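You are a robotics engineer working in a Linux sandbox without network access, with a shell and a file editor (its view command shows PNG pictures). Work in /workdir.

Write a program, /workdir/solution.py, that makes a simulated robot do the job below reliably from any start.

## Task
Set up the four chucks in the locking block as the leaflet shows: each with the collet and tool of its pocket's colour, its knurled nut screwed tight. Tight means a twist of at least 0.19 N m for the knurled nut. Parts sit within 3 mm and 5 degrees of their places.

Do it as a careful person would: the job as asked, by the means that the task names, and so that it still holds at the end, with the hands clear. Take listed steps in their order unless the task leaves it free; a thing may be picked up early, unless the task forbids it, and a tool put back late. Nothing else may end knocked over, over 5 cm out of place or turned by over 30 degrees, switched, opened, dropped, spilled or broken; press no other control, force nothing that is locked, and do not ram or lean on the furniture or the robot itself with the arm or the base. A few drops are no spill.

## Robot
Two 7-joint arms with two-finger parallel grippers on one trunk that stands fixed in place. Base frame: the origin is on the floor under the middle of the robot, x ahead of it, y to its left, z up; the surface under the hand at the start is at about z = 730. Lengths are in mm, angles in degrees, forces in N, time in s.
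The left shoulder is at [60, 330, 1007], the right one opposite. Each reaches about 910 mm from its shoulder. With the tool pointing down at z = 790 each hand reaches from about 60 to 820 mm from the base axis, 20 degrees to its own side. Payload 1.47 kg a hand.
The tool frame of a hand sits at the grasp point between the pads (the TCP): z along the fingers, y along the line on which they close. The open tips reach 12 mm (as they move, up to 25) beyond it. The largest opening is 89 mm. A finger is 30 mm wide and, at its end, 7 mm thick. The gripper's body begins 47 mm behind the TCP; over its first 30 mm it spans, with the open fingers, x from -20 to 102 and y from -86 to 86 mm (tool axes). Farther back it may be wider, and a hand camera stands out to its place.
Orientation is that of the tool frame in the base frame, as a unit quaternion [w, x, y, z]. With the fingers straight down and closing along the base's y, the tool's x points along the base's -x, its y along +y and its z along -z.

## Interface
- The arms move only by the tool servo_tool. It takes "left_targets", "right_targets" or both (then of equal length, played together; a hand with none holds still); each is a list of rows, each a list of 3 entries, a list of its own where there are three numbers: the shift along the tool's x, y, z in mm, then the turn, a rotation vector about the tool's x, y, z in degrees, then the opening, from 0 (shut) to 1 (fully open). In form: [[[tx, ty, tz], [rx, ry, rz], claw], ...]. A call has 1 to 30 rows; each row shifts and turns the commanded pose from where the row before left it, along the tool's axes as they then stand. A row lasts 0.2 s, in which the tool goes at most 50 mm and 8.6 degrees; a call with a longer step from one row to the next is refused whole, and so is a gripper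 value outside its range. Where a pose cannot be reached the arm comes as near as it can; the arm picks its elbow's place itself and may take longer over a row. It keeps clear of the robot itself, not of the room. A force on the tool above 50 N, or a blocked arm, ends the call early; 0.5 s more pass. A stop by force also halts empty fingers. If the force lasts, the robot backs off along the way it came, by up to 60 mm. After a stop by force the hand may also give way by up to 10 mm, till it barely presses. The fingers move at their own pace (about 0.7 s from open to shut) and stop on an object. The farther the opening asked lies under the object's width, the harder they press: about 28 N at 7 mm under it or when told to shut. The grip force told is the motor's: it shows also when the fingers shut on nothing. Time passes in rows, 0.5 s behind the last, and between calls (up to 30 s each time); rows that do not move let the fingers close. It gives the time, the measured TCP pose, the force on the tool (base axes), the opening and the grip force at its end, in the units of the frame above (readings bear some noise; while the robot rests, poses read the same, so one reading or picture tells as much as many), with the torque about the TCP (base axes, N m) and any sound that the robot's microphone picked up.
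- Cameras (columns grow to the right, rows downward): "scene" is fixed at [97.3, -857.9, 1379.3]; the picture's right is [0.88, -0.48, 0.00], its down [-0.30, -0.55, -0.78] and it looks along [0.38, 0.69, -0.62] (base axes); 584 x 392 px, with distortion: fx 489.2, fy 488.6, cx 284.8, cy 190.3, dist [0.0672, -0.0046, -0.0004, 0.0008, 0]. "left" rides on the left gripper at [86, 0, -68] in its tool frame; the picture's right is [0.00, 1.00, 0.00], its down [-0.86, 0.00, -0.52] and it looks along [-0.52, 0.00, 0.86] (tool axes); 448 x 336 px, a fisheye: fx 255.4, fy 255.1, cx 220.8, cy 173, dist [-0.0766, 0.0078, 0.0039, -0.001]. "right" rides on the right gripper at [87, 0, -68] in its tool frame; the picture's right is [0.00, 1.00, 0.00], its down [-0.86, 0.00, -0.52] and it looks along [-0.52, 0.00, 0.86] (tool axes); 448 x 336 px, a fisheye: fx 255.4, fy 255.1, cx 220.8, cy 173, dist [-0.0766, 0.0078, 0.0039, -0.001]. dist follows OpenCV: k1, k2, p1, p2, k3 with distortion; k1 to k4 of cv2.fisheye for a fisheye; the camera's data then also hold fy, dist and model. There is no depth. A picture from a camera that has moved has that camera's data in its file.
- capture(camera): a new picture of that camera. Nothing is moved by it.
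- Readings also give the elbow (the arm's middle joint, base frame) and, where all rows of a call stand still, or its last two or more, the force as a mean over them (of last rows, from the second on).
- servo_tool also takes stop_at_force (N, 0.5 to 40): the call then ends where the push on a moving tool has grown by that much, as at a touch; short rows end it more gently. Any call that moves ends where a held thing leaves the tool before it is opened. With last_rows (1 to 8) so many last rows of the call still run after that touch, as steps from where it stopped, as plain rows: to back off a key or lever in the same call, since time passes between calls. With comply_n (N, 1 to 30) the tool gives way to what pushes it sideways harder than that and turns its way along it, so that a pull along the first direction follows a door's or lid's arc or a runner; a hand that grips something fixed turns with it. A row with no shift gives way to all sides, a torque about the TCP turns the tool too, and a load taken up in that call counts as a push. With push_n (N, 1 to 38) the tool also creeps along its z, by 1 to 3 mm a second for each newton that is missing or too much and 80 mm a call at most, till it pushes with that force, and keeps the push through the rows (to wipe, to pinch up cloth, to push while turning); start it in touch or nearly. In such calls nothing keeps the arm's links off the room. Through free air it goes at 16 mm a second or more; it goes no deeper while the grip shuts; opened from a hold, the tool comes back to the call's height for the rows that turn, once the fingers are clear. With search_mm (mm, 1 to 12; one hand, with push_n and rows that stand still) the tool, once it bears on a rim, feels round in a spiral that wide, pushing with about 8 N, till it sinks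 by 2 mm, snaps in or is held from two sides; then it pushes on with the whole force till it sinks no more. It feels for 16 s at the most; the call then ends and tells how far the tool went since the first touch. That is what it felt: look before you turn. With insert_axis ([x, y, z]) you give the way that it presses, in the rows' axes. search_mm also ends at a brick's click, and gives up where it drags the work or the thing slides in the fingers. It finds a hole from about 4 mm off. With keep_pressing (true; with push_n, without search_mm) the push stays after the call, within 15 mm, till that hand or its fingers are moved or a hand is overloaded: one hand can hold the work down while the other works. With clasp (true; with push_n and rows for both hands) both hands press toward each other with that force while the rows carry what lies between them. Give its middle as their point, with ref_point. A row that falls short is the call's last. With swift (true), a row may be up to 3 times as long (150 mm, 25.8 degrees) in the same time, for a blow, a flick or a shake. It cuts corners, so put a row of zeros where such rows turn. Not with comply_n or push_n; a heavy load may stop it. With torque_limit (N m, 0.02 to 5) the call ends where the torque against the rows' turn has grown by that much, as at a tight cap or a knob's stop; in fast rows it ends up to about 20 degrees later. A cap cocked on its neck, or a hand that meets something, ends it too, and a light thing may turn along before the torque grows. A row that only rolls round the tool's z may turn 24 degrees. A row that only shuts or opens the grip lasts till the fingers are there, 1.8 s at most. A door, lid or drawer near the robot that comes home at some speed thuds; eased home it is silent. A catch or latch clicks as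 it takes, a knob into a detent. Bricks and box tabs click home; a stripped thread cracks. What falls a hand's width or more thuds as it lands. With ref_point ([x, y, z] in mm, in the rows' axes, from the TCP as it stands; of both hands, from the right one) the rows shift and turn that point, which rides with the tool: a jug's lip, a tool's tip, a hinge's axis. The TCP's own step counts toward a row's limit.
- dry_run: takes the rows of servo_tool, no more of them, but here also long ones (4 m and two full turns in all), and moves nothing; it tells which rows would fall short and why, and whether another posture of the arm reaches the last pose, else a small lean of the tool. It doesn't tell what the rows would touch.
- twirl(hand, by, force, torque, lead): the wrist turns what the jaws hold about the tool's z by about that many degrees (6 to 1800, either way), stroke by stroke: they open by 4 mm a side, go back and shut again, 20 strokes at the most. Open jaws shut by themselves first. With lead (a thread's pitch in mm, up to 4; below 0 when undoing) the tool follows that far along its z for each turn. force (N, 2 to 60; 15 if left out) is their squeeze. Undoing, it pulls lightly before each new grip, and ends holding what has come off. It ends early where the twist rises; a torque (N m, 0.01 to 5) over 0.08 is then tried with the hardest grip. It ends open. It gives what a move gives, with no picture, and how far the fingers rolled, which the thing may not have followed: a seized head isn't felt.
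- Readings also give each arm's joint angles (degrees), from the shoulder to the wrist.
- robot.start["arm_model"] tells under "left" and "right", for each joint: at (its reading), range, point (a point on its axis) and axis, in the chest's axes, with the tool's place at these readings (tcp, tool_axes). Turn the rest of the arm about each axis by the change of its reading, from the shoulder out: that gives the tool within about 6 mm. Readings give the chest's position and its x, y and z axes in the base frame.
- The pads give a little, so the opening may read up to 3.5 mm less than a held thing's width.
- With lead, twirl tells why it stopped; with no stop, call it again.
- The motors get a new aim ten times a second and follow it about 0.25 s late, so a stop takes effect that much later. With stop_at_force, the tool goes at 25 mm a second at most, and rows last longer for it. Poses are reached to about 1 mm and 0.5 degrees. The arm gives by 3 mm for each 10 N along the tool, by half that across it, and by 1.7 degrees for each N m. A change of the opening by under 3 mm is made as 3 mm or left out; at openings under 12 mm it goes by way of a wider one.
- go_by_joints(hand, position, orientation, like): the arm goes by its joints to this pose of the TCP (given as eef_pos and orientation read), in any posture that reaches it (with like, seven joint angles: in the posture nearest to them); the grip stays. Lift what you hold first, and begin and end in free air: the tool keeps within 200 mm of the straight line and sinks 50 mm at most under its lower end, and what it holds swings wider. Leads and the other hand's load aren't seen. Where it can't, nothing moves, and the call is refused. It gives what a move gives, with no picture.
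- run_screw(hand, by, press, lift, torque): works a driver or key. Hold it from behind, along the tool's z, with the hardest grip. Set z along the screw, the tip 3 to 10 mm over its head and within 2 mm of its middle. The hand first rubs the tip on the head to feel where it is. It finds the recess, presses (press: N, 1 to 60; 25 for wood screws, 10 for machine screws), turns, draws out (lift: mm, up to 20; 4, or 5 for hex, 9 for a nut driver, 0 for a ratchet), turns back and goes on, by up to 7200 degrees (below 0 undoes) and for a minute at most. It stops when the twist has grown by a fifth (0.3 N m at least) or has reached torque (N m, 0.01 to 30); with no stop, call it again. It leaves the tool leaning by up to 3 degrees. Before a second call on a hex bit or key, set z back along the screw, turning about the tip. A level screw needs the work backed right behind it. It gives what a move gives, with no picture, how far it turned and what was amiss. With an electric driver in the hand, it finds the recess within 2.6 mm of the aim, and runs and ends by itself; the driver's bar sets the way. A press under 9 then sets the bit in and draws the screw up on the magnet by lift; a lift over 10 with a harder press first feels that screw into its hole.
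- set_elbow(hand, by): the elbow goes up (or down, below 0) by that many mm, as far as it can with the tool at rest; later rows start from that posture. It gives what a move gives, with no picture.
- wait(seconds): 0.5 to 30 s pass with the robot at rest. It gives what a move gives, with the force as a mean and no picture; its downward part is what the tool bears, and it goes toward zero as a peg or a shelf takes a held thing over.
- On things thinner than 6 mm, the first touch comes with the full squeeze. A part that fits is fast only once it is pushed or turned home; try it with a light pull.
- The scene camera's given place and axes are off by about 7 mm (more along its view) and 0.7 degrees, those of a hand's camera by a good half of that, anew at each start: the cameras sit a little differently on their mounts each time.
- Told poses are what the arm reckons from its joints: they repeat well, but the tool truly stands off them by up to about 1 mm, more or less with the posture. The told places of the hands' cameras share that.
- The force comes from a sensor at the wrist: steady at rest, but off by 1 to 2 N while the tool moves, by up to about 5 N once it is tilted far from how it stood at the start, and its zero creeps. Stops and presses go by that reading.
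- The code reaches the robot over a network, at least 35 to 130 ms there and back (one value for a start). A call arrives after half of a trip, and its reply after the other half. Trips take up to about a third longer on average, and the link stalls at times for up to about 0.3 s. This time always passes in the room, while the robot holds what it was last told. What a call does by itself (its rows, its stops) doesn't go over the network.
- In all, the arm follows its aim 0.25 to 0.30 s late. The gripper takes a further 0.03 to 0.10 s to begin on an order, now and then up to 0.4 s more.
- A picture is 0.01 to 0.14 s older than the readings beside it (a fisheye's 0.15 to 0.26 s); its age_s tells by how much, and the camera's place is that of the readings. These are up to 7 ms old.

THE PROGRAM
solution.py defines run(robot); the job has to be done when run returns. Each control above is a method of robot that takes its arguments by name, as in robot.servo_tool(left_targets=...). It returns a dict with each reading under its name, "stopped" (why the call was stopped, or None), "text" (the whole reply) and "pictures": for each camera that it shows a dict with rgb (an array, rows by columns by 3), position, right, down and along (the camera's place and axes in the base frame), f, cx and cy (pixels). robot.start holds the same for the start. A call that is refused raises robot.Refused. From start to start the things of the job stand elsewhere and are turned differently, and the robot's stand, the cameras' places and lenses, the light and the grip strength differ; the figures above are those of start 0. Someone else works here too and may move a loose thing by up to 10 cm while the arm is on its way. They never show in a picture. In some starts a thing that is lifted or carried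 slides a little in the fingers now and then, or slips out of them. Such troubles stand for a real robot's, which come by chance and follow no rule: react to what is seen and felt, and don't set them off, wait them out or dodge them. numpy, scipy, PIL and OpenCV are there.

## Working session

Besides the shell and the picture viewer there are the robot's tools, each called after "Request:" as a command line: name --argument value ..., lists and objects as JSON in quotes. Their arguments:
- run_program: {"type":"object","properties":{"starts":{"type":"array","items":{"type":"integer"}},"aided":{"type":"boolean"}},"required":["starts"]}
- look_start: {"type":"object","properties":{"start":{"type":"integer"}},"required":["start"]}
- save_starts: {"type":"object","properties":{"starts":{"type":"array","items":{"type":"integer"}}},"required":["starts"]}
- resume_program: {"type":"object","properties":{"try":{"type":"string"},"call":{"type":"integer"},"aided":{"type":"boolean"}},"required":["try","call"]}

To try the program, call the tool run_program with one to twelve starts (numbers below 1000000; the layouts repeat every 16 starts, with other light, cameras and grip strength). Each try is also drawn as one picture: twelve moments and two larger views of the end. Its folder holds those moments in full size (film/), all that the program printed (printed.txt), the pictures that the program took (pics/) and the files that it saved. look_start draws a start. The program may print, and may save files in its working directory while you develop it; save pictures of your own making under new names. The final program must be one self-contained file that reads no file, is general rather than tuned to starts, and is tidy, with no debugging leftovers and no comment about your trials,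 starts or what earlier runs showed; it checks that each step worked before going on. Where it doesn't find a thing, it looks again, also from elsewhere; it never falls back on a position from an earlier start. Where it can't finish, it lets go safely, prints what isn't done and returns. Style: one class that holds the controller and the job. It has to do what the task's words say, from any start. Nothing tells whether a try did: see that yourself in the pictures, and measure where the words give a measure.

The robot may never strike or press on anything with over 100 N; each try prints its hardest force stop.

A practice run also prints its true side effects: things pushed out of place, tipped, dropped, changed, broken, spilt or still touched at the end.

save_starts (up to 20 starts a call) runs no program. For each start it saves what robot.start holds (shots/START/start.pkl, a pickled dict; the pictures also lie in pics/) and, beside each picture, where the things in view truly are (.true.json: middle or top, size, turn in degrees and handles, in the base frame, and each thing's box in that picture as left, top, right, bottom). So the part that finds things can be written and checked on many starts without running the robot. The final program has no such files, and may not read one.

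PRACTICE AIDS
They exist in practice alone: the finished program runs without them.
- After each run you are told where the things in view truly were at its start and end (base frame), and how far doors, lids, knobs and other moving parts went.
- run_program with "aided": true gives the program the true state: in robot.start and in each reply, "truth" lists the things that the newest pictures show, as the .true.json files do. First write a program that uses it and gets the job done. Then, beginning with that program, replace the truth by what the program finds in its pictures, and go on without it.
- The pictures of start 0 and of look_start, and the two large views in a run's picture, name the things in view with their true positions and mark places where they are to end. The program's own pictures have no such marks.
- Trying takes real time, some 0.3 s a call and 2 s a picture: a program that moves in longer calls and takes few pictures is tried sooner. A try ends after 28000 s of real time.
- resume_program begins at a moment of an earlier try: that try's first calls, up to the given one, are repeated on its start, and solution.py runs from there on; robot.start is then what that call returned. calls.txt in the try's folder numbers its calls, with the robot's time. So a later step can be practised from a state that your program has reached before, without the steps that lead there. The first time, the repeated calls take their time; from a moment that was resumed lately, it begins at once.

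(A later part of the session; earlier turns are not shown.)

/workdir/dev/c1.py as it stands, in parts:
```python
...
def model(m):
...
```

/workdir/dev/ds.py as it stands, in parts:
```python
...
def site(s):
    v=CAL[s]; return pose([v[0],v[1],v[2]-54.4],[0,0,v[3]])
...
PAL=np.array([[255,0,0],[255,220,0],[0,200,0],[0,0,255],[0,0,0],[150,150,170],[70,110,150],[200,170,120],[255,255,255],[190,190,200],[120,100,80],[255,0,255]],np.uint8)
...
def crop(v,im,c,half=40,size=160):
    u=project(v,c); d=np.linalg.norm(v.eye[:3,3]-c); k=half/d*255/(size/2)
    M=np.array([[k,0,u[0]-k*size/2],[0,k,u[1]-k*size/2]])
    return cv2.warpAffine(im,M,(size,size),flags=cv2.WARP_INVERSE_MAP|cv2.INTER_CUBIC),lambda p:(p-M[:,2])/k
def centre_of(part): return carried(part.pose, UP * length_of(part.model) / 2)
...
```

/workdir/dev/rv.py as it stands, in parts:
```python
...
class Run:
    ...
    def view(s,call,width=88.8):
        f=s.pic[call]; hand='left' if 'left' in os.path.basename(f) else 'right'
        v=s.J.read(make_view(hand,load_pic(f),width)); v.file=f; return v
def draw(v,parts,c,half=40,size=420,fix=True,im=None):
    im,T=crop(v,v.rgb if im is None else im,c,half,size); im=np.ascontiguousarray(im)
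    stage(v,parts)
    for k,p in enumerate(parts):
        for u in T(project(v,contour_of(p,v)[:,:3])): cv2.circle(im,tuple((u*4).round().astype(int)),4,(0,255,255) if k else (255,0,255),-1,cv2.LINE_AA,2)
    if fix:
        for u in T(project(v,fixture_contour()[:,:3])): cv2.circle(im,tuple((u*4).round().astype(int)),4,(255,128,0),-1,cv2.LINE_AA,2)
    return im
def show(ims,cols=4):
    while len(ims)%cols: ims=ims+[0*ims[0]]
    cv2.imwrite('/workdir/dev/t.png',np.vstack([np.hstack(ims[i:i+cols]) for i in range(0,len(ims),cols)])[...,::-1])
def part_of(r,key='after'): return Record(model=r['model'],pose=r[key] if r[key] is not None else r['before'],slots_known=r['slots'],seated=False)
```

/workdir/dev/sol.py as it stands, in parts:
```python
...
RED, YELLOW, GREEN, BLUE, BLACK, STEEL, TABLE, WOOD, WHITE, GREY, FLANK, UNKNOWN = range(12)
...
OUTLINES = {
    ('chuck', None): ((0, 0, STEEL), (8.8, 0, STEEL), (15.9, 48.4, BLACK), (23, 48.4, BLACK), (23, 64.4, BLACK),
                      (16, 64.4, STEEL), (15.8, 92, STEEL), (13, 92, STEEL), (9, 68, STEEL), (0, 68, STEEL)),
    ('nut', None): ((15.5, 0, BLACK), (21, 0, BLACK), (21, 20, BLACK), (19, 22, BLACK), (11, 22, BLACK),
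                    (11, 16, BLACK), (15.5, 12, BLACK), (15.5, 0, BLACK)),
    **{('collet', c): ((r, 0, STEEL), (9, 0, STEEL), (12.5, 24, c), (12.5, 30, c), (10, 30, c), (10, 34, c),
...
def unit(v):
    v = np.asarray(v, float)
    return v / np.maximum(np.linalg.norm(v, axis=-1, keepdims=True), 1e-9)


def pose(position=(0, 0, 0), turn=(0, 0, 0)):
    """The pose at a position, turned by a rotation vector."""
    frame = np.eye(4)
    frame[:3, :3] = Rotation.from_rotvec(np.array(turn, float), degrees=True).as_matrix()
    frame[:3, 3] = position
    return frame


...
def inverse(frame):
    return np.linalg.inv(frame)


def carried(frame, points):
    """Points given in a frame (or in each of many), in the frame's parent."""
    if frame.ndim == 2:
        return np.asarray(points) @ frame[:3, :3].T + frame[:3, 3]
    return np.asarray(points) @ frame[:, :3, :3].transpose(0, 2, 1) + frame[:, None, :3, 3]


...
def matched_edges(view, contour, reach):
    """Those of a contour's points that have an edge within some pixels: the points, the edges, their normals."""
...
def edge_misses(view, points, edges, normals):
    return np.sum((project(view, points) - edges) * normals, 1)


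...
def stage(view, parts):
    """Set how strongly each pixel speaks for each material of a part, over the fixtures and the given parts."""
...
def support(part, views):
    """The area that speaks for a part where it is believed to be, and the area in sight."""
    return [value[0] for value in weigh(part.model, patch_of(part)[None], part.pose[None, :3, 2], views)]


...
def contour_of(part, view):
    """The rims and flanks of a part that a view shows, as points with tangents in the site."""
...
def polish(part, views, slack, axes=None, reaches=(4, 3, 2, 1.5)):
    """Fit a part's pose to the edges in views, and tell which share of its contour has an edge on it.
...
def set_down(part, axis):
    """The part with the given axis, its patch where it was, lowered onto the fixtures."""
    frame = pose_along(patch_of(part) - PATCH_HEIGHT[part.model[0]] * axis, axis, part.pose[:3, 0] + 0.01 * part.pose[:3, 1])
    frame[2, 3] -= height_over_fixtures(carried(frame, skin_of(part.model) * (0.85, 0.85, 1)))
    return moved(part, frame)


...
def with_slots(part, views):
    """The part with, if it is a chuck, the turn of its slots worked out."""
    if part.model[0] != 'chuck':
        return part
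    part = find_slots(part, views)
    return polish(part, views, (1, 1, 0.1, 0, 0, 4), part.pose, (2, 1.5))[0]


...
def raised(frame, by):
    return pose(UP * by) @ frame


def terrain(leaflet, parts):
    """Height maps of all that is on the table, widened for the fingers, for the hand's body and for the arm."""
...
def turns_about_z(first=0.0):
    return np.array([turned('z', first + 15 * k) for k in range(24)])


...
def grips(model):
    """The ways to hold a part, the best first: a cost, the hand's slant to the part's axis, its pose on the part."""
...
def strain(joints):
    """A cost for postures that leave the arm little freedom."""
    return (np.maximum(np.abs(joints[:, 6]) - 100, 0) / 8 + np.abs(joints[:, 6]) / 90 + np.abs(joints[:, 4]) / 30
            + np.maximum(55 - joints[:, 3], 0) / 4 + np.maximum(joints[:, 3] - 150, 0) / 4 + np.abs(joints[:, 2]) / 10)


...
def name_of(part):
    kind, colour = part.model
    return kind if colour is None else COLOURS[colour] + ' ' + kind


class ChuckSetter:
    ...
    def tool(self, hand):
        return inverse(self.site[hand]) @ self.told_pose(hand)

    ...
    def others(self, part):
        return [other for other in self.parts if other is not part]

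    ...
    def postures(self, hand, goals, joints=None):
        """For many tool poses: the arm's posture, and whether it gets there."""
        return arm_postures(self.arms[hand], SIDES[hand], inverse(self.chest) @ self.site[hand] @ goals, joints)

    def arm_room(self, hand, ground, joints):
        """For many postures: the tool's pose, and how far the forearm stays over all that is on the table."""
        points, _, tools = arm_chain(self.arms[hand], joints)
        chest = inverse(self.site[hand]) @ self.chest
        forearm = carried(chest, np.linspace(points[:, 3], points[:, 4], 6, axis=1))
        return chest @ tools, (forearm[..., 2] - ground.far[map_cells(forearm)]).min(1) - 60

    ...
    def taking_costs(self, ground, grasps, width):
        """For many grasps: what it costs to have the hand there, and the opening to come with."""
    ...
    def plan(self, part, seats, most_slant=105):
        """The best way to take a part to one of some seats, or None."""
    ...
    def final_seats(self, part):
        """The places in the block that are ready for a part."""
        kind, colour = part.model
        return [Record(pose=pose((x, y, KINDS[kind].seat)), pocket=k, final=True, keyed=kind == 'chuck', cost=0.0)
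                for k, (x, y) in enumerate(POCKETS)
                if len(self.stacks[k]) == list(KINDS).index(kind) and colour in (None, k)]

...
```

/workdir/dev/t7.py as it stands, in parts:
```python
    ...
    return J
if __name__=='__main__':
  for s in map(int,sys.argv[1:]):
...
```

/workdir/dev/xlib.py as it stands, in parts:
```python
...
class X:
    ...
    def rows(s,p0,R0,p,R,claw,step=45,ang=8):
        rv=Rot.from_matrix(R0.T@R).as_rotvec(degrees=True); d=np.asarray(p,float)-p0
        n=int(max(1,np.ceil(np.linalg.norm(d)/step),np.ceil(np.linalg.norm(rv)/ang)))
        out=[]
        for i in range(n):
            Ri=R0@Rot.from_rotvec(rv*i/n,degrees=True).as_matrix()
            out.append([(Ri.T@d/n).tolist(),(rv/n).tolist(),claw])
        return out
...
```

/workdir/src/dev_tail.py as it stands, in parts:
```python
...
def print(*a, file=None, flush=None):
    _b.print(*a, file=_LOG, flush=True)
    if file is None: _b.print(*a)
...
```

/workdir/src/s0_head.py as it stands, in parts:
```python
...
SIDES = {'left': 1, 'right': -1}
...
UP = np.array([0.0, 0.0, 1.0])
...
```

```bash
cd /workdir/dev; sed -n 236,244p ../runs/017_start2/calls.txt; cat > t9.py <<'EOF'
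from rv import *
np.set_printoptions(precision=0)
R=Run('017_start2','0231'); J=R.J
print({k:v for k,v in J.state.items() if 'joint' in k or 'eef' in k}, J.parked, J.leaflet[:3,3])
for p in J.parts: print(name_of(p),centre_of(p))
R=Run('017_start2','0241'); J=R.J
print({k:v for k,v in J.state.items() if 'joint' in k or 'eef' in k or 'elbow' in k}, J.parked)
for h in SIDES: print(J.tool(h)[:3,3],J.tool(h)[:3,:3].round(1).tolist())
R=Run('017_start3','end'); J=R.J
for p in J.parts: print(name_of(p),centre_of(p),p.pose[:3,2]*100)
print(J.leaflet[:3,3])
EOF
python t9.py; ls ../runs/017_start2/film
```

```text
236 367.3 s go_by_joints
237 368.4 s wait
238 368.4 s capture
239 372.3 s go_by_joints
240 374.8 s go_by_joints
241 376.2 s servo_tool
242 379.6 s go_by_joints
243 382.1 s go_by_joints
244 383.2 s wait
{'left_eef_pos': [486.4, 23.5, 876.9], 'left_joint angles': [35.8, 19.7, 1.5, 105.8, -4.8, 59.8, -35.1], 'right_eef_pos': [259.3, -600.6, 1027.8], 'right_joint angles': [-52.9, -27.8, -0.6, 133.2, -0.3, 74.7, 1.6], "left joints allow a turn about the tool's z of": [150.0, -220.0], "right joints allow a turn about the tool's z of": [140.0, -200.0]} {'right'} [184.  60. -12.]
chuck [  0. 112.  52.]
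chuck [   0. -112.   52.]
chuck [  0. -38.  52.]
nut [-201.  -45.    7.]
nut [-88. -48.  11.]
nut [ -70. -317.   11.]
nut [  95. -241.   11.]
red collet [-202.  406.    5.]
blue collet [-173.  194.   17.]
yellow collet [-203.  280.    5.]
green collet [-160.   32.   17.]
yellow tool [  40. -356.   47.]
blue tool [  40. -205.   41.]
green tool [  40. -255.   39.]
red tool [  40. -306.   46.]
chuck [ 0. 38. 52.]
{'left_eef_pos': [260.2, 600.3, 1027.3], 'left_joint angles': [-53.1, -28.0, -0.4, 133.4, -0.1, 74.4, 1.7], 'left_elbow': [5.0, 257.0, 1290.0], 'right_eef_pos': [471.7, 43.5, 885.4], 'right_joint angles': [30.3, 24.3, 10.3, 98.5, 4.9, 61.8, 17.2], 'right_elbow': [200.0, -237.1, 1252.9], "left joints allow a turn about the tool's z of": [220.0, -220.0], "right joints allow a turn about the tool's z of": [170.0, -230.0]} {'left'}
[-230.  619.  286.] [[0.6, 0.8, 0.0], [0.8, -0.6, 0.0], [0.0, 0.0, -1.0]]
[-17.  63. 144.] [[0.9, 0.3, -0.2], [0.3, -0.9, 0.1], [-0.1, -0.1, -1.0]]
chuck [   0. -112.   52.] [  0.   0. 100.]
chuck [ 0. 38. 52.] [  0.   0. 100.]
nut [-202.  -20.    6.] [-47.  -2.  88.]
nut [-147. -389.   11.] [  0.   0. 100.]
chuck [-50. 246.  49.] [  0.   0. 100.]
chuck [-50. 245.  49.] [  0.   0. 100.]
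red collet [-131.  -12.   17.] [  0.   0. 100.]
blue collet [   0. -112.   93.] [  0.   0. 100.]
yellow collet [ 0. 38. 93.] [  0.   0. 100.]
green collet [ 97. 238.  17.] [  0.   0. 100.]
yellow tool [  0.  38. 123.] [  0.   0. 100.]
blue tool [   0. -112.  117.] [  0.   0. 100.]
red tool [  40. -305.   46.] [  0.   0. 100.]
green tool [  40. -255.   39.] [  0.   0. 100.]
nut [   0. -112.   99.] [  0.   0. 100.]
nut [ 0. 38. 99.] [  0.   0. 100.]
[178.   0. -12.]
00_0s.png
01_49s.png
02_103s.png
03_185s.png
04_256s.png
05_396s.png
06_548s.png
07_837s.png
08_979s.png
09_1146s.png
10_1484s.png
11_1650s.png
```

```bash
cd /workdir/dev; cat > t9.py <<'EOF'
from rv import *
np.set_printoptions(precision=0)
R=Run('017_start2','0231'); J=R.J
print(J.arms['left']['range'])
p=[p for p in J.parts if p.model==('collet',0)][0]
g=terrain(J.leaflet,J.others(p)); base,slant,frame=grips(p.model)[0]
G=p.pose@turns_about_z()@frame
j,r=J.postures('left',G); room=J.arm_room('left',g,j)[1]; j2,r2=J.postures('left',raised(G,110),j)
tk,op=J.taking_costs(g,G,25)
for k in range(0,24,2): print(j[k],r[k],room[k].round(),r2[k],strain(j)[k].round(1),tk[k])
for p in J.parts:
    if p.model[0]=='collet':
        for pk in (set(),{'left'},{'right'}):
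            J.parked=pk; m=J.plan(p,J.final_seats(p)); print(name_of(p),pk,m.hand,round(m.cost),m.slant)
EOF
python t9.py; grep plan ../runs/017_start2/log.txt | cut -c1-150 | head -20
```

```text
[[-175.0, 175.0], [-116.0, 118.0], [-175.0, 175.0], [-3.0, 181.0], [-175.0, 175.0], [-95.0, 178.0], [-175.0, 175.0]]
[-15. -23.   2. 171.   1.  27. 163.] False 259.0 False 15.1 0.0
[ -11.  -23.   -4.  171.   -4.   27. -163.] False 259.0 False 15.5 0.0
[ -14.  -23.    0.  171.    0.   27. -136.] False 259.0 True 11.2 0.0
[ -14.  -23.    0.  171.    0.   27. -106.] False 259.0 True 7.2 0.0
[-14. -23.   0. 171.   0.  27. -76.] False 259.0 True 6.1 0.0
[-14. -23.   0. 171.   0.  27. -46.] False 259.0 True 5.8 0.0
[-14. -23.   0. 171.   0.  27. -16.] False 259.0 True 5.4 0.0
[-14. -23.   0. 171.   0.  27.  14.] False 259.0 True 5.4 -2.6645352591003757e-15
[-14. -23.   0. 171.   0.  27.  44.] False 259.0 True 5.7 1.3322676295501878e-15
[-14. -23.   0. 171.   0.  27.  74.] False 259.0 True 6.1 0.0
[-14. -23.   0. 171.   0.  27. 104.] False 259.0 True 6.9 0.0
[-14. -23.   0. 171.   0.  27. 134.] False 259.0 True 11.0 0.0
red collet set() right 9 15
red collet {'left'} right 9 15
red collet {'right'} right 12 15
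blue collet set() right 1 0
blue collet {'left'} right 1 0
blue collet {'right'} right 4 0
yellow collet set() right 1 0
yellow collet {'left'} right 1 0
yellow collet {'right'} right 4 0
green collet set() left 1 0
green collet {'left'} right 1 0
green collet {'right'} left 1 0
#71 t151 plan chuck: at [118.1 370.4  46.1] tilt 0 left cost 3 slant 0 open 52 -> [  0.  112.5   6. ] True
#104 t191 plan chuck: at [ 91.5 141.8  46.1] tilt 0 left cost 4 slant 0 open 52 -> [   0.  -112.5    6. ] True
#138 t234 plan chuck: at [-117.   412.7   34.2] tilt 0 left cost 6 slant 0 open 52 -> [  0.  -37.5   6. ] True
#179 t287 plan chuck: at [-67.6 449.    9.7] tilt 74 left cost 22 slant 30 open 52 -> [ 0.  37.5  6. ] True
#197 t314 plan chuck: at [-67.7 448.9   9.5] tilt 74 left cost 26 slant -15 open 52 -> [ 0.  37.5  6. ] True
#238 t368 plan red collet: at [-203.4  404.     5.1] tilt 0 right cost 12 slant 15 open 45 -> [  0.  112.5  76. ] True
#248 t387 plan blue collet: at [-174.   195.5   17.2] tilt 0 right cost 4 slant 0 open 45 -> [   0.  -112.5   76. ] True
#290 t440 plan yellow collet: at [-203.7  279.9    5.3] tilt 0 right cost 4 slant 0 open 45 -> [ 0.  37.5 76. ] True
#336 t502 plan green collet: at [-159.6   33.6   17.2] tilt 0 left cost 1 slant 0 open 45 -> [  0.  -37.5  76. ] True
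#368 t544 plan green collet: at [  0.8 -34.7  93.1] tilt 0 right cost 8 slant 0 open 45 -> [  0.  -37.5  76. ] True
#399 t577 plan green collet: at [  0.7 -34.2  93. ] tilt 0 right cost 10 slant 0 open 45 -> [  0.  -37.5  76. ] True
#433 t613 plan green collet: at [  0.7 -34.6  93.1] tilt 0 right cost 8 slant 0 open 45 -> [  0.  -37.5  76. ] True
#464 t646 plan green collet: at [  1.1 -34.4  93.1] tilt 0 right cost 8 slant 0 open 45 -> [  0.  -37.5  76. ] True
#497 t684 plan red collet: at [-203.4  403.9    5.1] tilt 0 left cost 13 slant -15 open 45 -> [  0.  112.5  76. ] True
#513 t704 plan red collet: at [-203.2  404.     5. ] tilt 0 right cost 13 slant 15 open 45 -> [  0.  112.5  76. ] True
#522 t715 plan red collet: at [-203.4  403.9    5.1] tilt 0 right cost 13 slant 15 open 45 -> [  0.  112.5  76. ] True
#531 t727 plan red collet: at [-203.4  404.     5.1] tilt 0 right cost 13 slant 15 open 45 -> [  0.  112.5  76. ] True
#540 t739 plan red collet: at [-203.3  403.7    5. ] tilt 0 right cost 13 slant 15 open 45 -> [  0.  112.5  76. ] True
#549 t751 plan red collet: at [-203.4  403.9    5.1] tilt 0 right cost 13 slant 15 open 45 -> [  0.  112.5  76. ] True
#558 t764 plan yellow tool: at [  40.7 -352.3   47.1] tilt 0 right cost 10 slant 0 open 28 -> [ 0.  37.5 76. ] True
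```

```bash
cd /workdir/dev; cat > t9.py <<'EOF'
from rv import *
ims=[];ev=[]
for d,calls in (('017_start2',(183,505,131)),('017_start3',(146,)),('017_start1',(193,202))):
    R=Run(d,'0231' if d=='017_start2' else 'end')
    for r in R.rec:
        if r['pic'][0] in calls:
            v=R.view(r['pic'][0],r['width']); p=part_of(r)
            ims.append(draw(v,[p]+r['others'],centre_of(p),55,320,False))
            stage(v,r['others']); lab=PAL[v.like.argmax(0)]; lab[v.open_to==0]//=3
            ev.append(crop(v,lab,centre_of(p),55,320)[0])
            print(d,r['tag'],r['pic'],support(p,[v]),R.J.wood)
show(ims+ev,len(ims))
EOF
python t9.py
```

```text
017_start2 check (131, 'left') [np.float64(312.6935491836093), np.float64(2040.8096683443528)] {'left': array([173., 154., 117.]), 'right': array([163., 141., 108.])}
017_start2 track (183, 'left') [np.float64(-149.27037673284053), np.float64(1703.9997343931568)] {'left': array([70., 72., 69.]), 'right': array([163., 141., 108.])}
017_start2 track (505, 'left') [np.float64(-11.901598214760266), np.float64(473.71492894276065)] {'left': array([157., 141., 109.]), 'right': array([163., 141., 108.])}
017_start3 seen (146, 'left') [np.float64(-131.26077586646358), np.float64(1684.3196903218777)] {'left': array([153., 139., 109.]), 'right': array([175., 150., 114.])}
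017_start1 track (193, 'left') [np.float64(2028.2144216983463), np.float64(2941.9994512595686)] {'left': array([108.,  94.,  72.]), 'right': array([155., 138., 103.])}
017_start1 hold (202, 'left') [np.float64(147.14477792828328), np.float64(2602.659609601058)] {'left': array([126., 111.,  84.]), 'right': array([155., 138., 103.])}
```

View /workdir/dev/t.png

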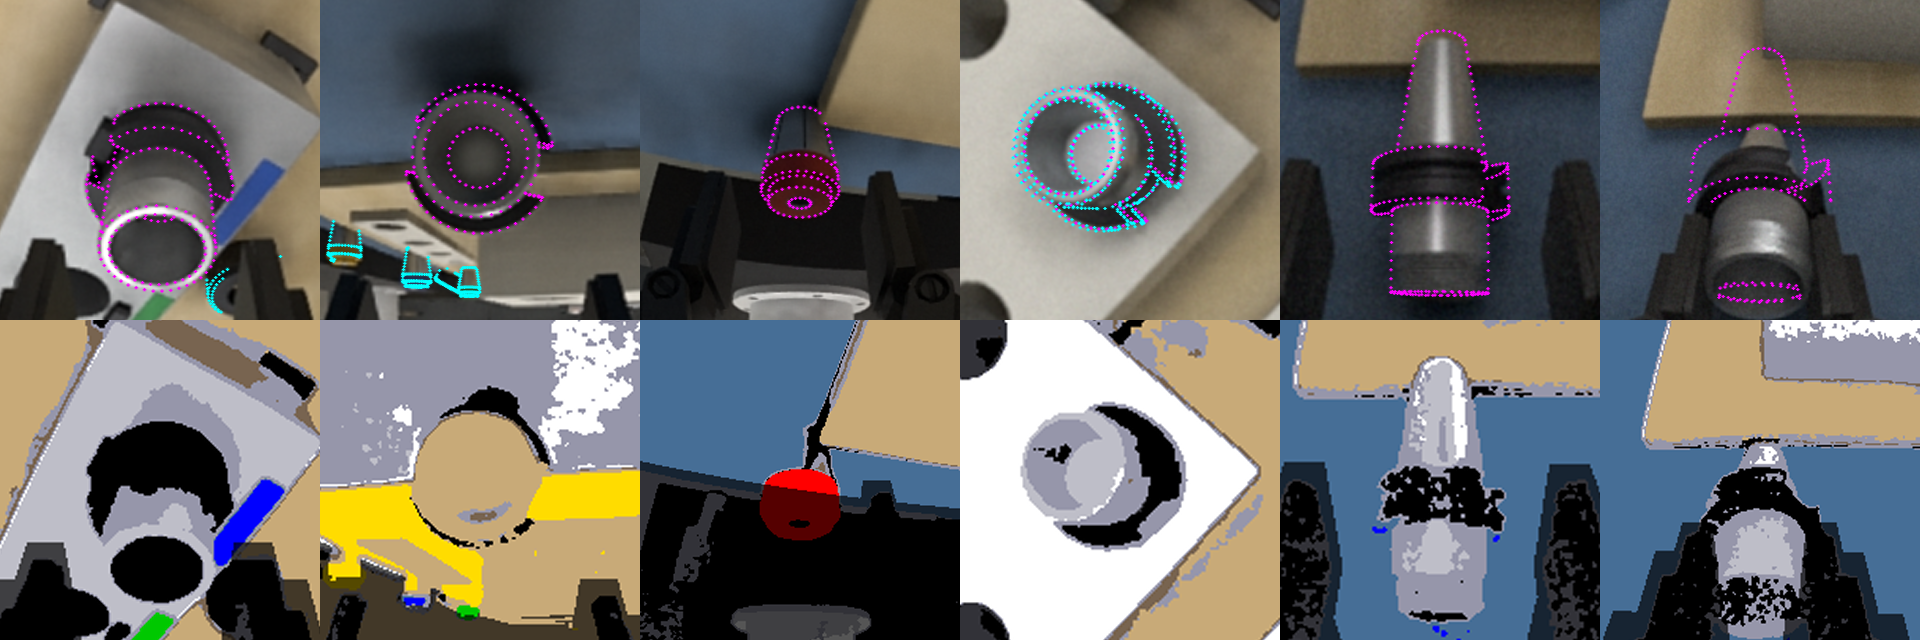

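```bash
cd /workdir/dev; cat > t9.py <<'EOF'
from rv import *
ims=[];raw=[]
R=Run('017_start0')
for r in R.rec:
    if r['model'][0]=='nut' and r['pic'][0] in (470,482,486,547,561) and r['tag']!='found' or r['pic'][0]==875:
        v=R.view(r['pic'][0],r['width']); p=part_of(r); t=r['true']
        c=carried(inverse(R.J.site[v.hand]),t['centre']); p.pose=pose(c-11*UP); 
        if c[2]<20: p.pose[2,3]=0
        ims.append(draw(v,[p],centre_of(p),30,320,False))
        im=crop(v,v.rgb,centre_of(p),30,320)[0]; raw.append(np.uint8(255*(np.clip(im/110.,0,1))**0.8))
show(ims+raw,len(ims))
EOF
python t9.py
```

```text
(no output)
```

View /workdir/dev/t.png

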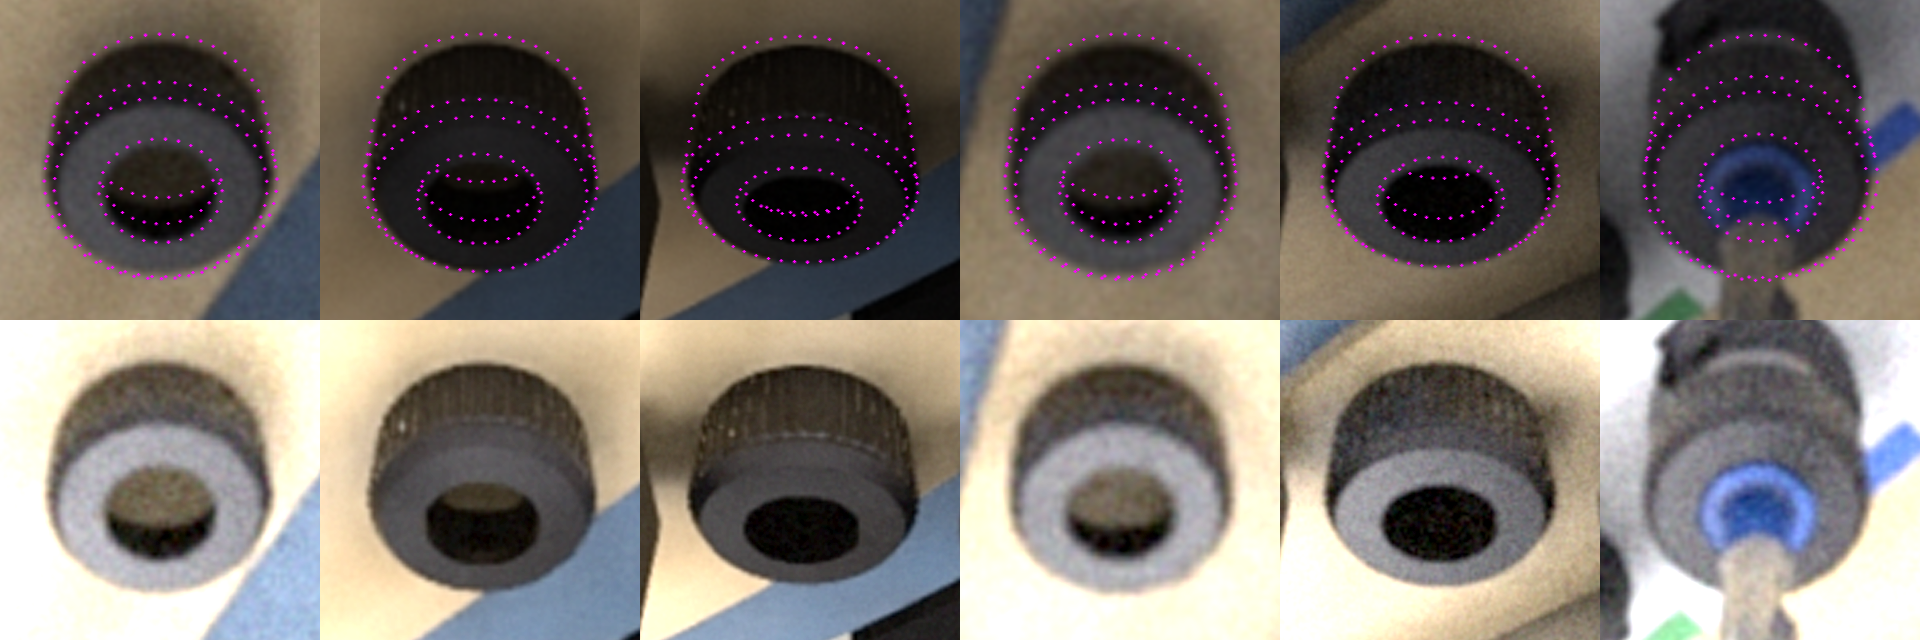

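```bash
cd /workdir/dev; cat > shape.py <<'EOF'
from rv import *
import sol
def groups(runs,kind):
    out=[]
    for d in runs:
        R=Run(d); caps=sorted(R.pic)
        for i,r in enumerate(R.rec):
            if r['tag']=='seen' and r['model'][0]==kind and r['true'] and r['true']['tilt']==0 and r['true']['centre'][2]<800:
                c=r['pic'][0]; k=caps.index(c); V=[R.view(caps[k-1]),R.view(c)]
                for q in R.rec[i+1:i+5]:
                    if q['tag']=='track' and q['model']==r['model'] and q['pic'][1]==r['pic'][1]: V.append(R.view(q['pic'][0],q['width']))
                    if q['tag']=='hold': break
                p=set_down(part_of(r),UP)
                if kind=='chuck':
                    if p.pose[2,3]>1: continue
                    for v in V: stage(v,r['others'])
                    p=with_slots(p,V[:2])
                for v in V: stage(v,r['others'])
                out.append([p,V])
    return out
def fit(G,models,rounds=4):
    for it in range(rounds):
        O=np.array(OUTLINES[models[0]],float); n=len(O); rows=[];res=[];cnt=np.zeros(n)
        for f in (rims_of,skin_of): f.cache_clear()
        for g,(p,V) in enumerate(G):
            p=G[g][0]=polish(p,V,(2,2,0,0,0,0),reaches=(2,1.5))[0]; O=np.array(OUTLINES[p.model],float)
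            for v in V:
                C=contour_of(p,v)
                if not len(C): continue
                P,E,N=matched_edges(v,C,2.5 if it<2 else 1.5); m=edge_misses(v,P,E,N); L=carried(inverse(p.pose),P)
                rad=unit(L*(1,1,0))@p.pose[:3,:3].T; d=lambda e:(edge_misses(v,P+0.1*e,E,N)-m)/0.1
                dr,dz,dx,dy=d(rad),d(UP),d(np.eye(3)[0]),d(np.eye(3)[1]); r=np.hypot(L[:,0],L[:,1])
                for k in range(len(P)):
                    row=np.zeros(2*n+2*len(G)); dist=np.hypot(O[:,0]-r[k],O[:,1]-L[k,2]); j=dist.argmin()
                    if dist[j]<0.05: row[j]=dr[k]; row[n+j]=dz[k]; cnt[j]+=1
                    else:
                        for j in range(n-1):
                            if O[j+1,1]-O[j,1]>3:
                                t=(L[k,2]-O[j,1])/(O[j+1,1]-O[j,1])
                                if 0<t<1 and abs(O[j,0]+t*(O[j+1,0]-O[j,0])-r[k])<0.05: row[j]=dr[k]*(1-t); row[j+1]=dr[k]*t; break
                        else: continue
                    row[2*n+2*g]=dx[k]; row[2*n+2*g+1]=dy[k]; rows.append(row); res.append(m[k])
        A=np.array(rows); b=np.array(res); x=np.zeros(A.shape[1])
        for _ in range(6):
            w=1/(1+((b+A@x)/0.5)**2); x=-np.linalg.solve(A.T*w@A+3*np.eye(len(x)),A.T*w@b)
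        for m in models: OUTLINES[m]=tuple((round(r+x[j],2) if r>0 else 0,round(z+x[n+j],2),mat) for j,(r,z,mat) in enumerate(OUTLINES[m]))
        print(it,len(b),'good',np.exp(-(b+A@x)**2).mean().round(3),[(float(a),float(b)) for a,b,_ in OUTLINES[models[0]]]); 
    print(cnt)
if __name__=='__main__':
    runs=['017_start0','017_start1','017_start3']
    k=sys.argv[1]
    if k=='nut': OUTLINES['nut',None]=((15.5,0,BLACK),(19.5,0,BLACK),(20.8,1.5,BLACK),(20.8,17,BLACK),(18.3,22,BLACK),(10.3,22,BLACK),(10.3,16,BLACK),(15.5,12,BLACK),(15.5,0.01,BLACK))
    G=groups(runs+(['017_start2'] if k=='chuck' else []),k); print(len(G))
    fit(G,[m for m in OUTLINES if m[0]==k])
    for p,V in G: print([round(polish(p,[v],(0.01,)*6,reaches=(2,))[1],2) for v in V],end=' ')
EOF
export OMP_NUM_THREADS=1 OPENBLAS_NUM_THREADS=1; (python shape.py nut > o0.txt 2>&1; python shape.py collet >> o0.txt 2>&1 ) & python shape.py chuck > o1.txt 2>&1; wait; sed 's/np.float64//g' o0.txt o1.txt
```

```text
8
0 3561 good 0.775 [(16.63, 0.58), (19.5, 0.0), (20.68, 1.52), (21.02, 17.09), (18.21, 22.54), (10.27, 22.54), (11.14, 16.79), (15.5, 12.0), (16.63, 0.59)]
1 3639 good 0.775 [(16.8, 0.52), (19.5, 0.0), (20.63, 1.45), (21.02, 17.1), (18.21, 22.57), (10.26, 22.58), (11.76, 17.93), (15.5, 12.0), (16.8, 0.53)]
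2 3521 good 0.825 [(16.8, 0.51), (19.5, 0.0), (20.63, 1.44), (21.0, 17.2), (18.17, 22.58), (10.26, 22.58), (11.95, 18.84), (15.5, 12.0), (16.79, 0.53)]
3 3547 good 0.829 [(16.81, 0.5), (19.5, 0.0), (20.63, 1.47), (21.0, 17.22), (18.16, 22.58), (10.26, 22.58), (11.98, 19.61), (15.5, 12.0), (16.79, 0.53)]
[ 134.    0.  501.  566. 1008.  777.  165.    0.  134.]
[(0.7), (0.74)] [(0.72), (0.62), (0.73), (0.62)] [(0.55), (0.73), (0.69), (0.63)] [(0.76), (0.27), (0.48), (0.44)] [(0.54), (0.66), (0.42), (0.43)] [(0.67), (0.77), (0.52), (0.47)] [(0.71), (0.74), (0.66), (0.6)] [(0.58), (0.71), (0.53), (0.5)] 9
0 3476 good 0.743 [(2.9, -0.01), (8.97, -0.36), (12.3, 22.9), (12.5, 30.25), (9.17, 29.8), (9.9, 34.55), (3.26, 33.63), (3.0, 0.0)]
1 3332 good 0.733 [(3.01, 0.0), (8.88, -0.49), (12.22, 22.73), (12.49, 30.28), (8.21, 29.24), (9.89, 34.6), (3.25, 33.62), (3.02, 0.0)]
2 3106 good 0.81 [(2.98, 0.01), (8.97, -0.42), (12.25, 22.72), (12.49, 30.27), (7.66, 28.63), (9.86, 34.55), (3.24, 33.59), (3.04, 0.01)]
3 3070 good 0.815 [(3.13, 0.02), (9.01, -0.36), (12.26, 22.71), (12.49, 30.26), (7.4, 28.12), (9.86, 34.53), (3.24, 33.56), (3.07, 0.01)]
[  4. 188. 417. 757.  67. 704. 549.   5.]
[(0.7), (0.77)] [(0.69), (0.72), (0.67), (0.68)] [(0.65), (0.75), (0.61), (0.56)] [(0.57), (0.72), (0.75), (0.77)] [(0.64), (0.59), (0.65), (0.65)] [(0.59), (0.56), (0.73), (0.62)] [(0.56), (0.65), (0.77), (0.82)] [(0.59), (0.79)] [(0.75), (0.78), (0.72), (0.65)] 
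12
0 7048 good 0.764 [(0.0, 0.0), (8.08, -0.85), (16.65, 48.25), (22.75, 49.0), (22.9, 64.16), (16.16, 64.95), (15.19, 92.71), (12.78, 92.72), (9.8, 68.06), (0.0, 68.0)]
1 6140 good 0.766 [(0.0, 0.0), (7.51, -1.89), (16.69, 48.15), (22.69, 48.89), (22.91, 64.1), (16.15, 64.96), (15.11, 92.81), (12.79, 92.74), (10.26, 69.09), (0.0, 68.0)]
2 6333 good 0.831 [(0.0, 0.0), (7.21, -2.56), (16.64, 48.1), (22.68, 48.85), (22.89, 64.2), (16.14, 64.94), (15.12, 92.89), (12.79, 92.73), (10.08, 69.87), (0.0, 68.0)]
3 6286 good 0.834 [(0.0, 0.0), (7.06, -2.93), (16.59, 47.96), (22.68, 48.84), (22.88, 64.24), (16.15, 64.96), (15.12, 92.9), (12.79, 92.74), (9.9, 70.24), (0.0, 68.0)]
[   0.   39.  167.  710.  892.  681. 1447. 1505.  149.    0.]
[(0.67), (0.7), (0.73), (0.68)] [(0.61), (0.7), (0.7), (0.68)] [(0.67), (0.68)] [(0.65), (0.72), (0.56), (0.63)] [(0.61), (0.63), (0.7), (0.65)] [(0.58), (0.5), (0.56), (0.68)] [(0.61), (0.52), (0.58), (0.64)] [(0.71), (0.69), (0.72), (0.69)] [(0.7), (0.64), (0.66), (0.66)] [(0.59), (0.63), (0.59), (0.63)] [(0.7), (0.58), (0.69), (0.67)] [(0.59), (0.67), (0.71), (0.64)] 
```

```bash
cd /workdir; ls; ls src dev runs | head -150; wc -l src/*; cat make.sh src/make.sh 2>/dev/null
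```

```text
dev
pics
runs
shots
solution.py
src
start0
dev:
__pycache__
c1.py
c2.py
c3.py
cal0.pkl
cal16.pkl
cam.py
det0.pkl
det1.pkl
det10.pkl
det11.pkl
det12.pkl
det13.pkl
det14.pkl
det15.pkl
det2.pkl
det3.pkl
det4.pkl
det5.pkl
det6.pkl
det7.pkl
det8.pkl
det9.pkl
ds.py
e1.py
e2.py
e3.py
e4.py
e5.py
e6.py
e7.py
e8.py
e9.py
fit.py
k1.py
kin.py
m1.py
m2.py
mk.sh
mont.py
o0.txt
o1.txt
odd.py
rv.py
shape.py
sheet0.png
sheet1.png
sheet2.png
sheet3.png
sol.py
t.png
t1.py
t2.png
t2.py
t3.py
t3b.py
t4.py
t5.py
t6.py
t7.py
t8.py
t9.py
tints.pkl
truth.py
x1.py
xlib.py
xp.sh

runs:
002_start1
003_start0
004_start0
005_start0
006_start0
007_start0
008_start0
009_start0
010_start0
011_start0
012_start1
012_start2
012_start3
012_start4
013_start0
013_start10
013_start11
013_start12
013_start13
013_start14
013_start15
013_start5
013_start6
013_start7
013_start8
013_start9
014_start0
015_start0
016_start0
017_start0
017_start1
017_start2
017_start3

src:
dev_tail.py
make.sh
s0_head.py
s1_geom.py
s2_see.py
s3_fine.py
s3_plan.py
s4_class.py
s5_move.py
s6_job.py
   79 src/dev_tail.py
    5 src/make.sh
   93 src/s0_head.py
  201 src/s1_geom.py
  258 src/s2_see.py
  142 src/s3_fine.py
  139 src/s3_plan.py
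  195 src/s4_class.py
  214 src/s5_move.py
  440 src/s6_job.py
 1766 total
#!/bin/bash
# make.sh: build dev/sol.py;  make.sh dev: solution.py with logging;  make.sh go: clean solution.py
cd /workdir/src && cat s[0-9]*.py > /workdir/dev/sol.py && python -m py_compile /workdir/dev/sol.py || exit 1
if [ "$1" = go ]; then grep -v 'self\.log(\|self\.checkpoint(' /workdir/dev/sol.py > /workdir/solution.py; fi
if [ "$1" = dev ]; then cat /workdir/dev/sol.py dev_tail.py > /workdir/solution.py; fi
```

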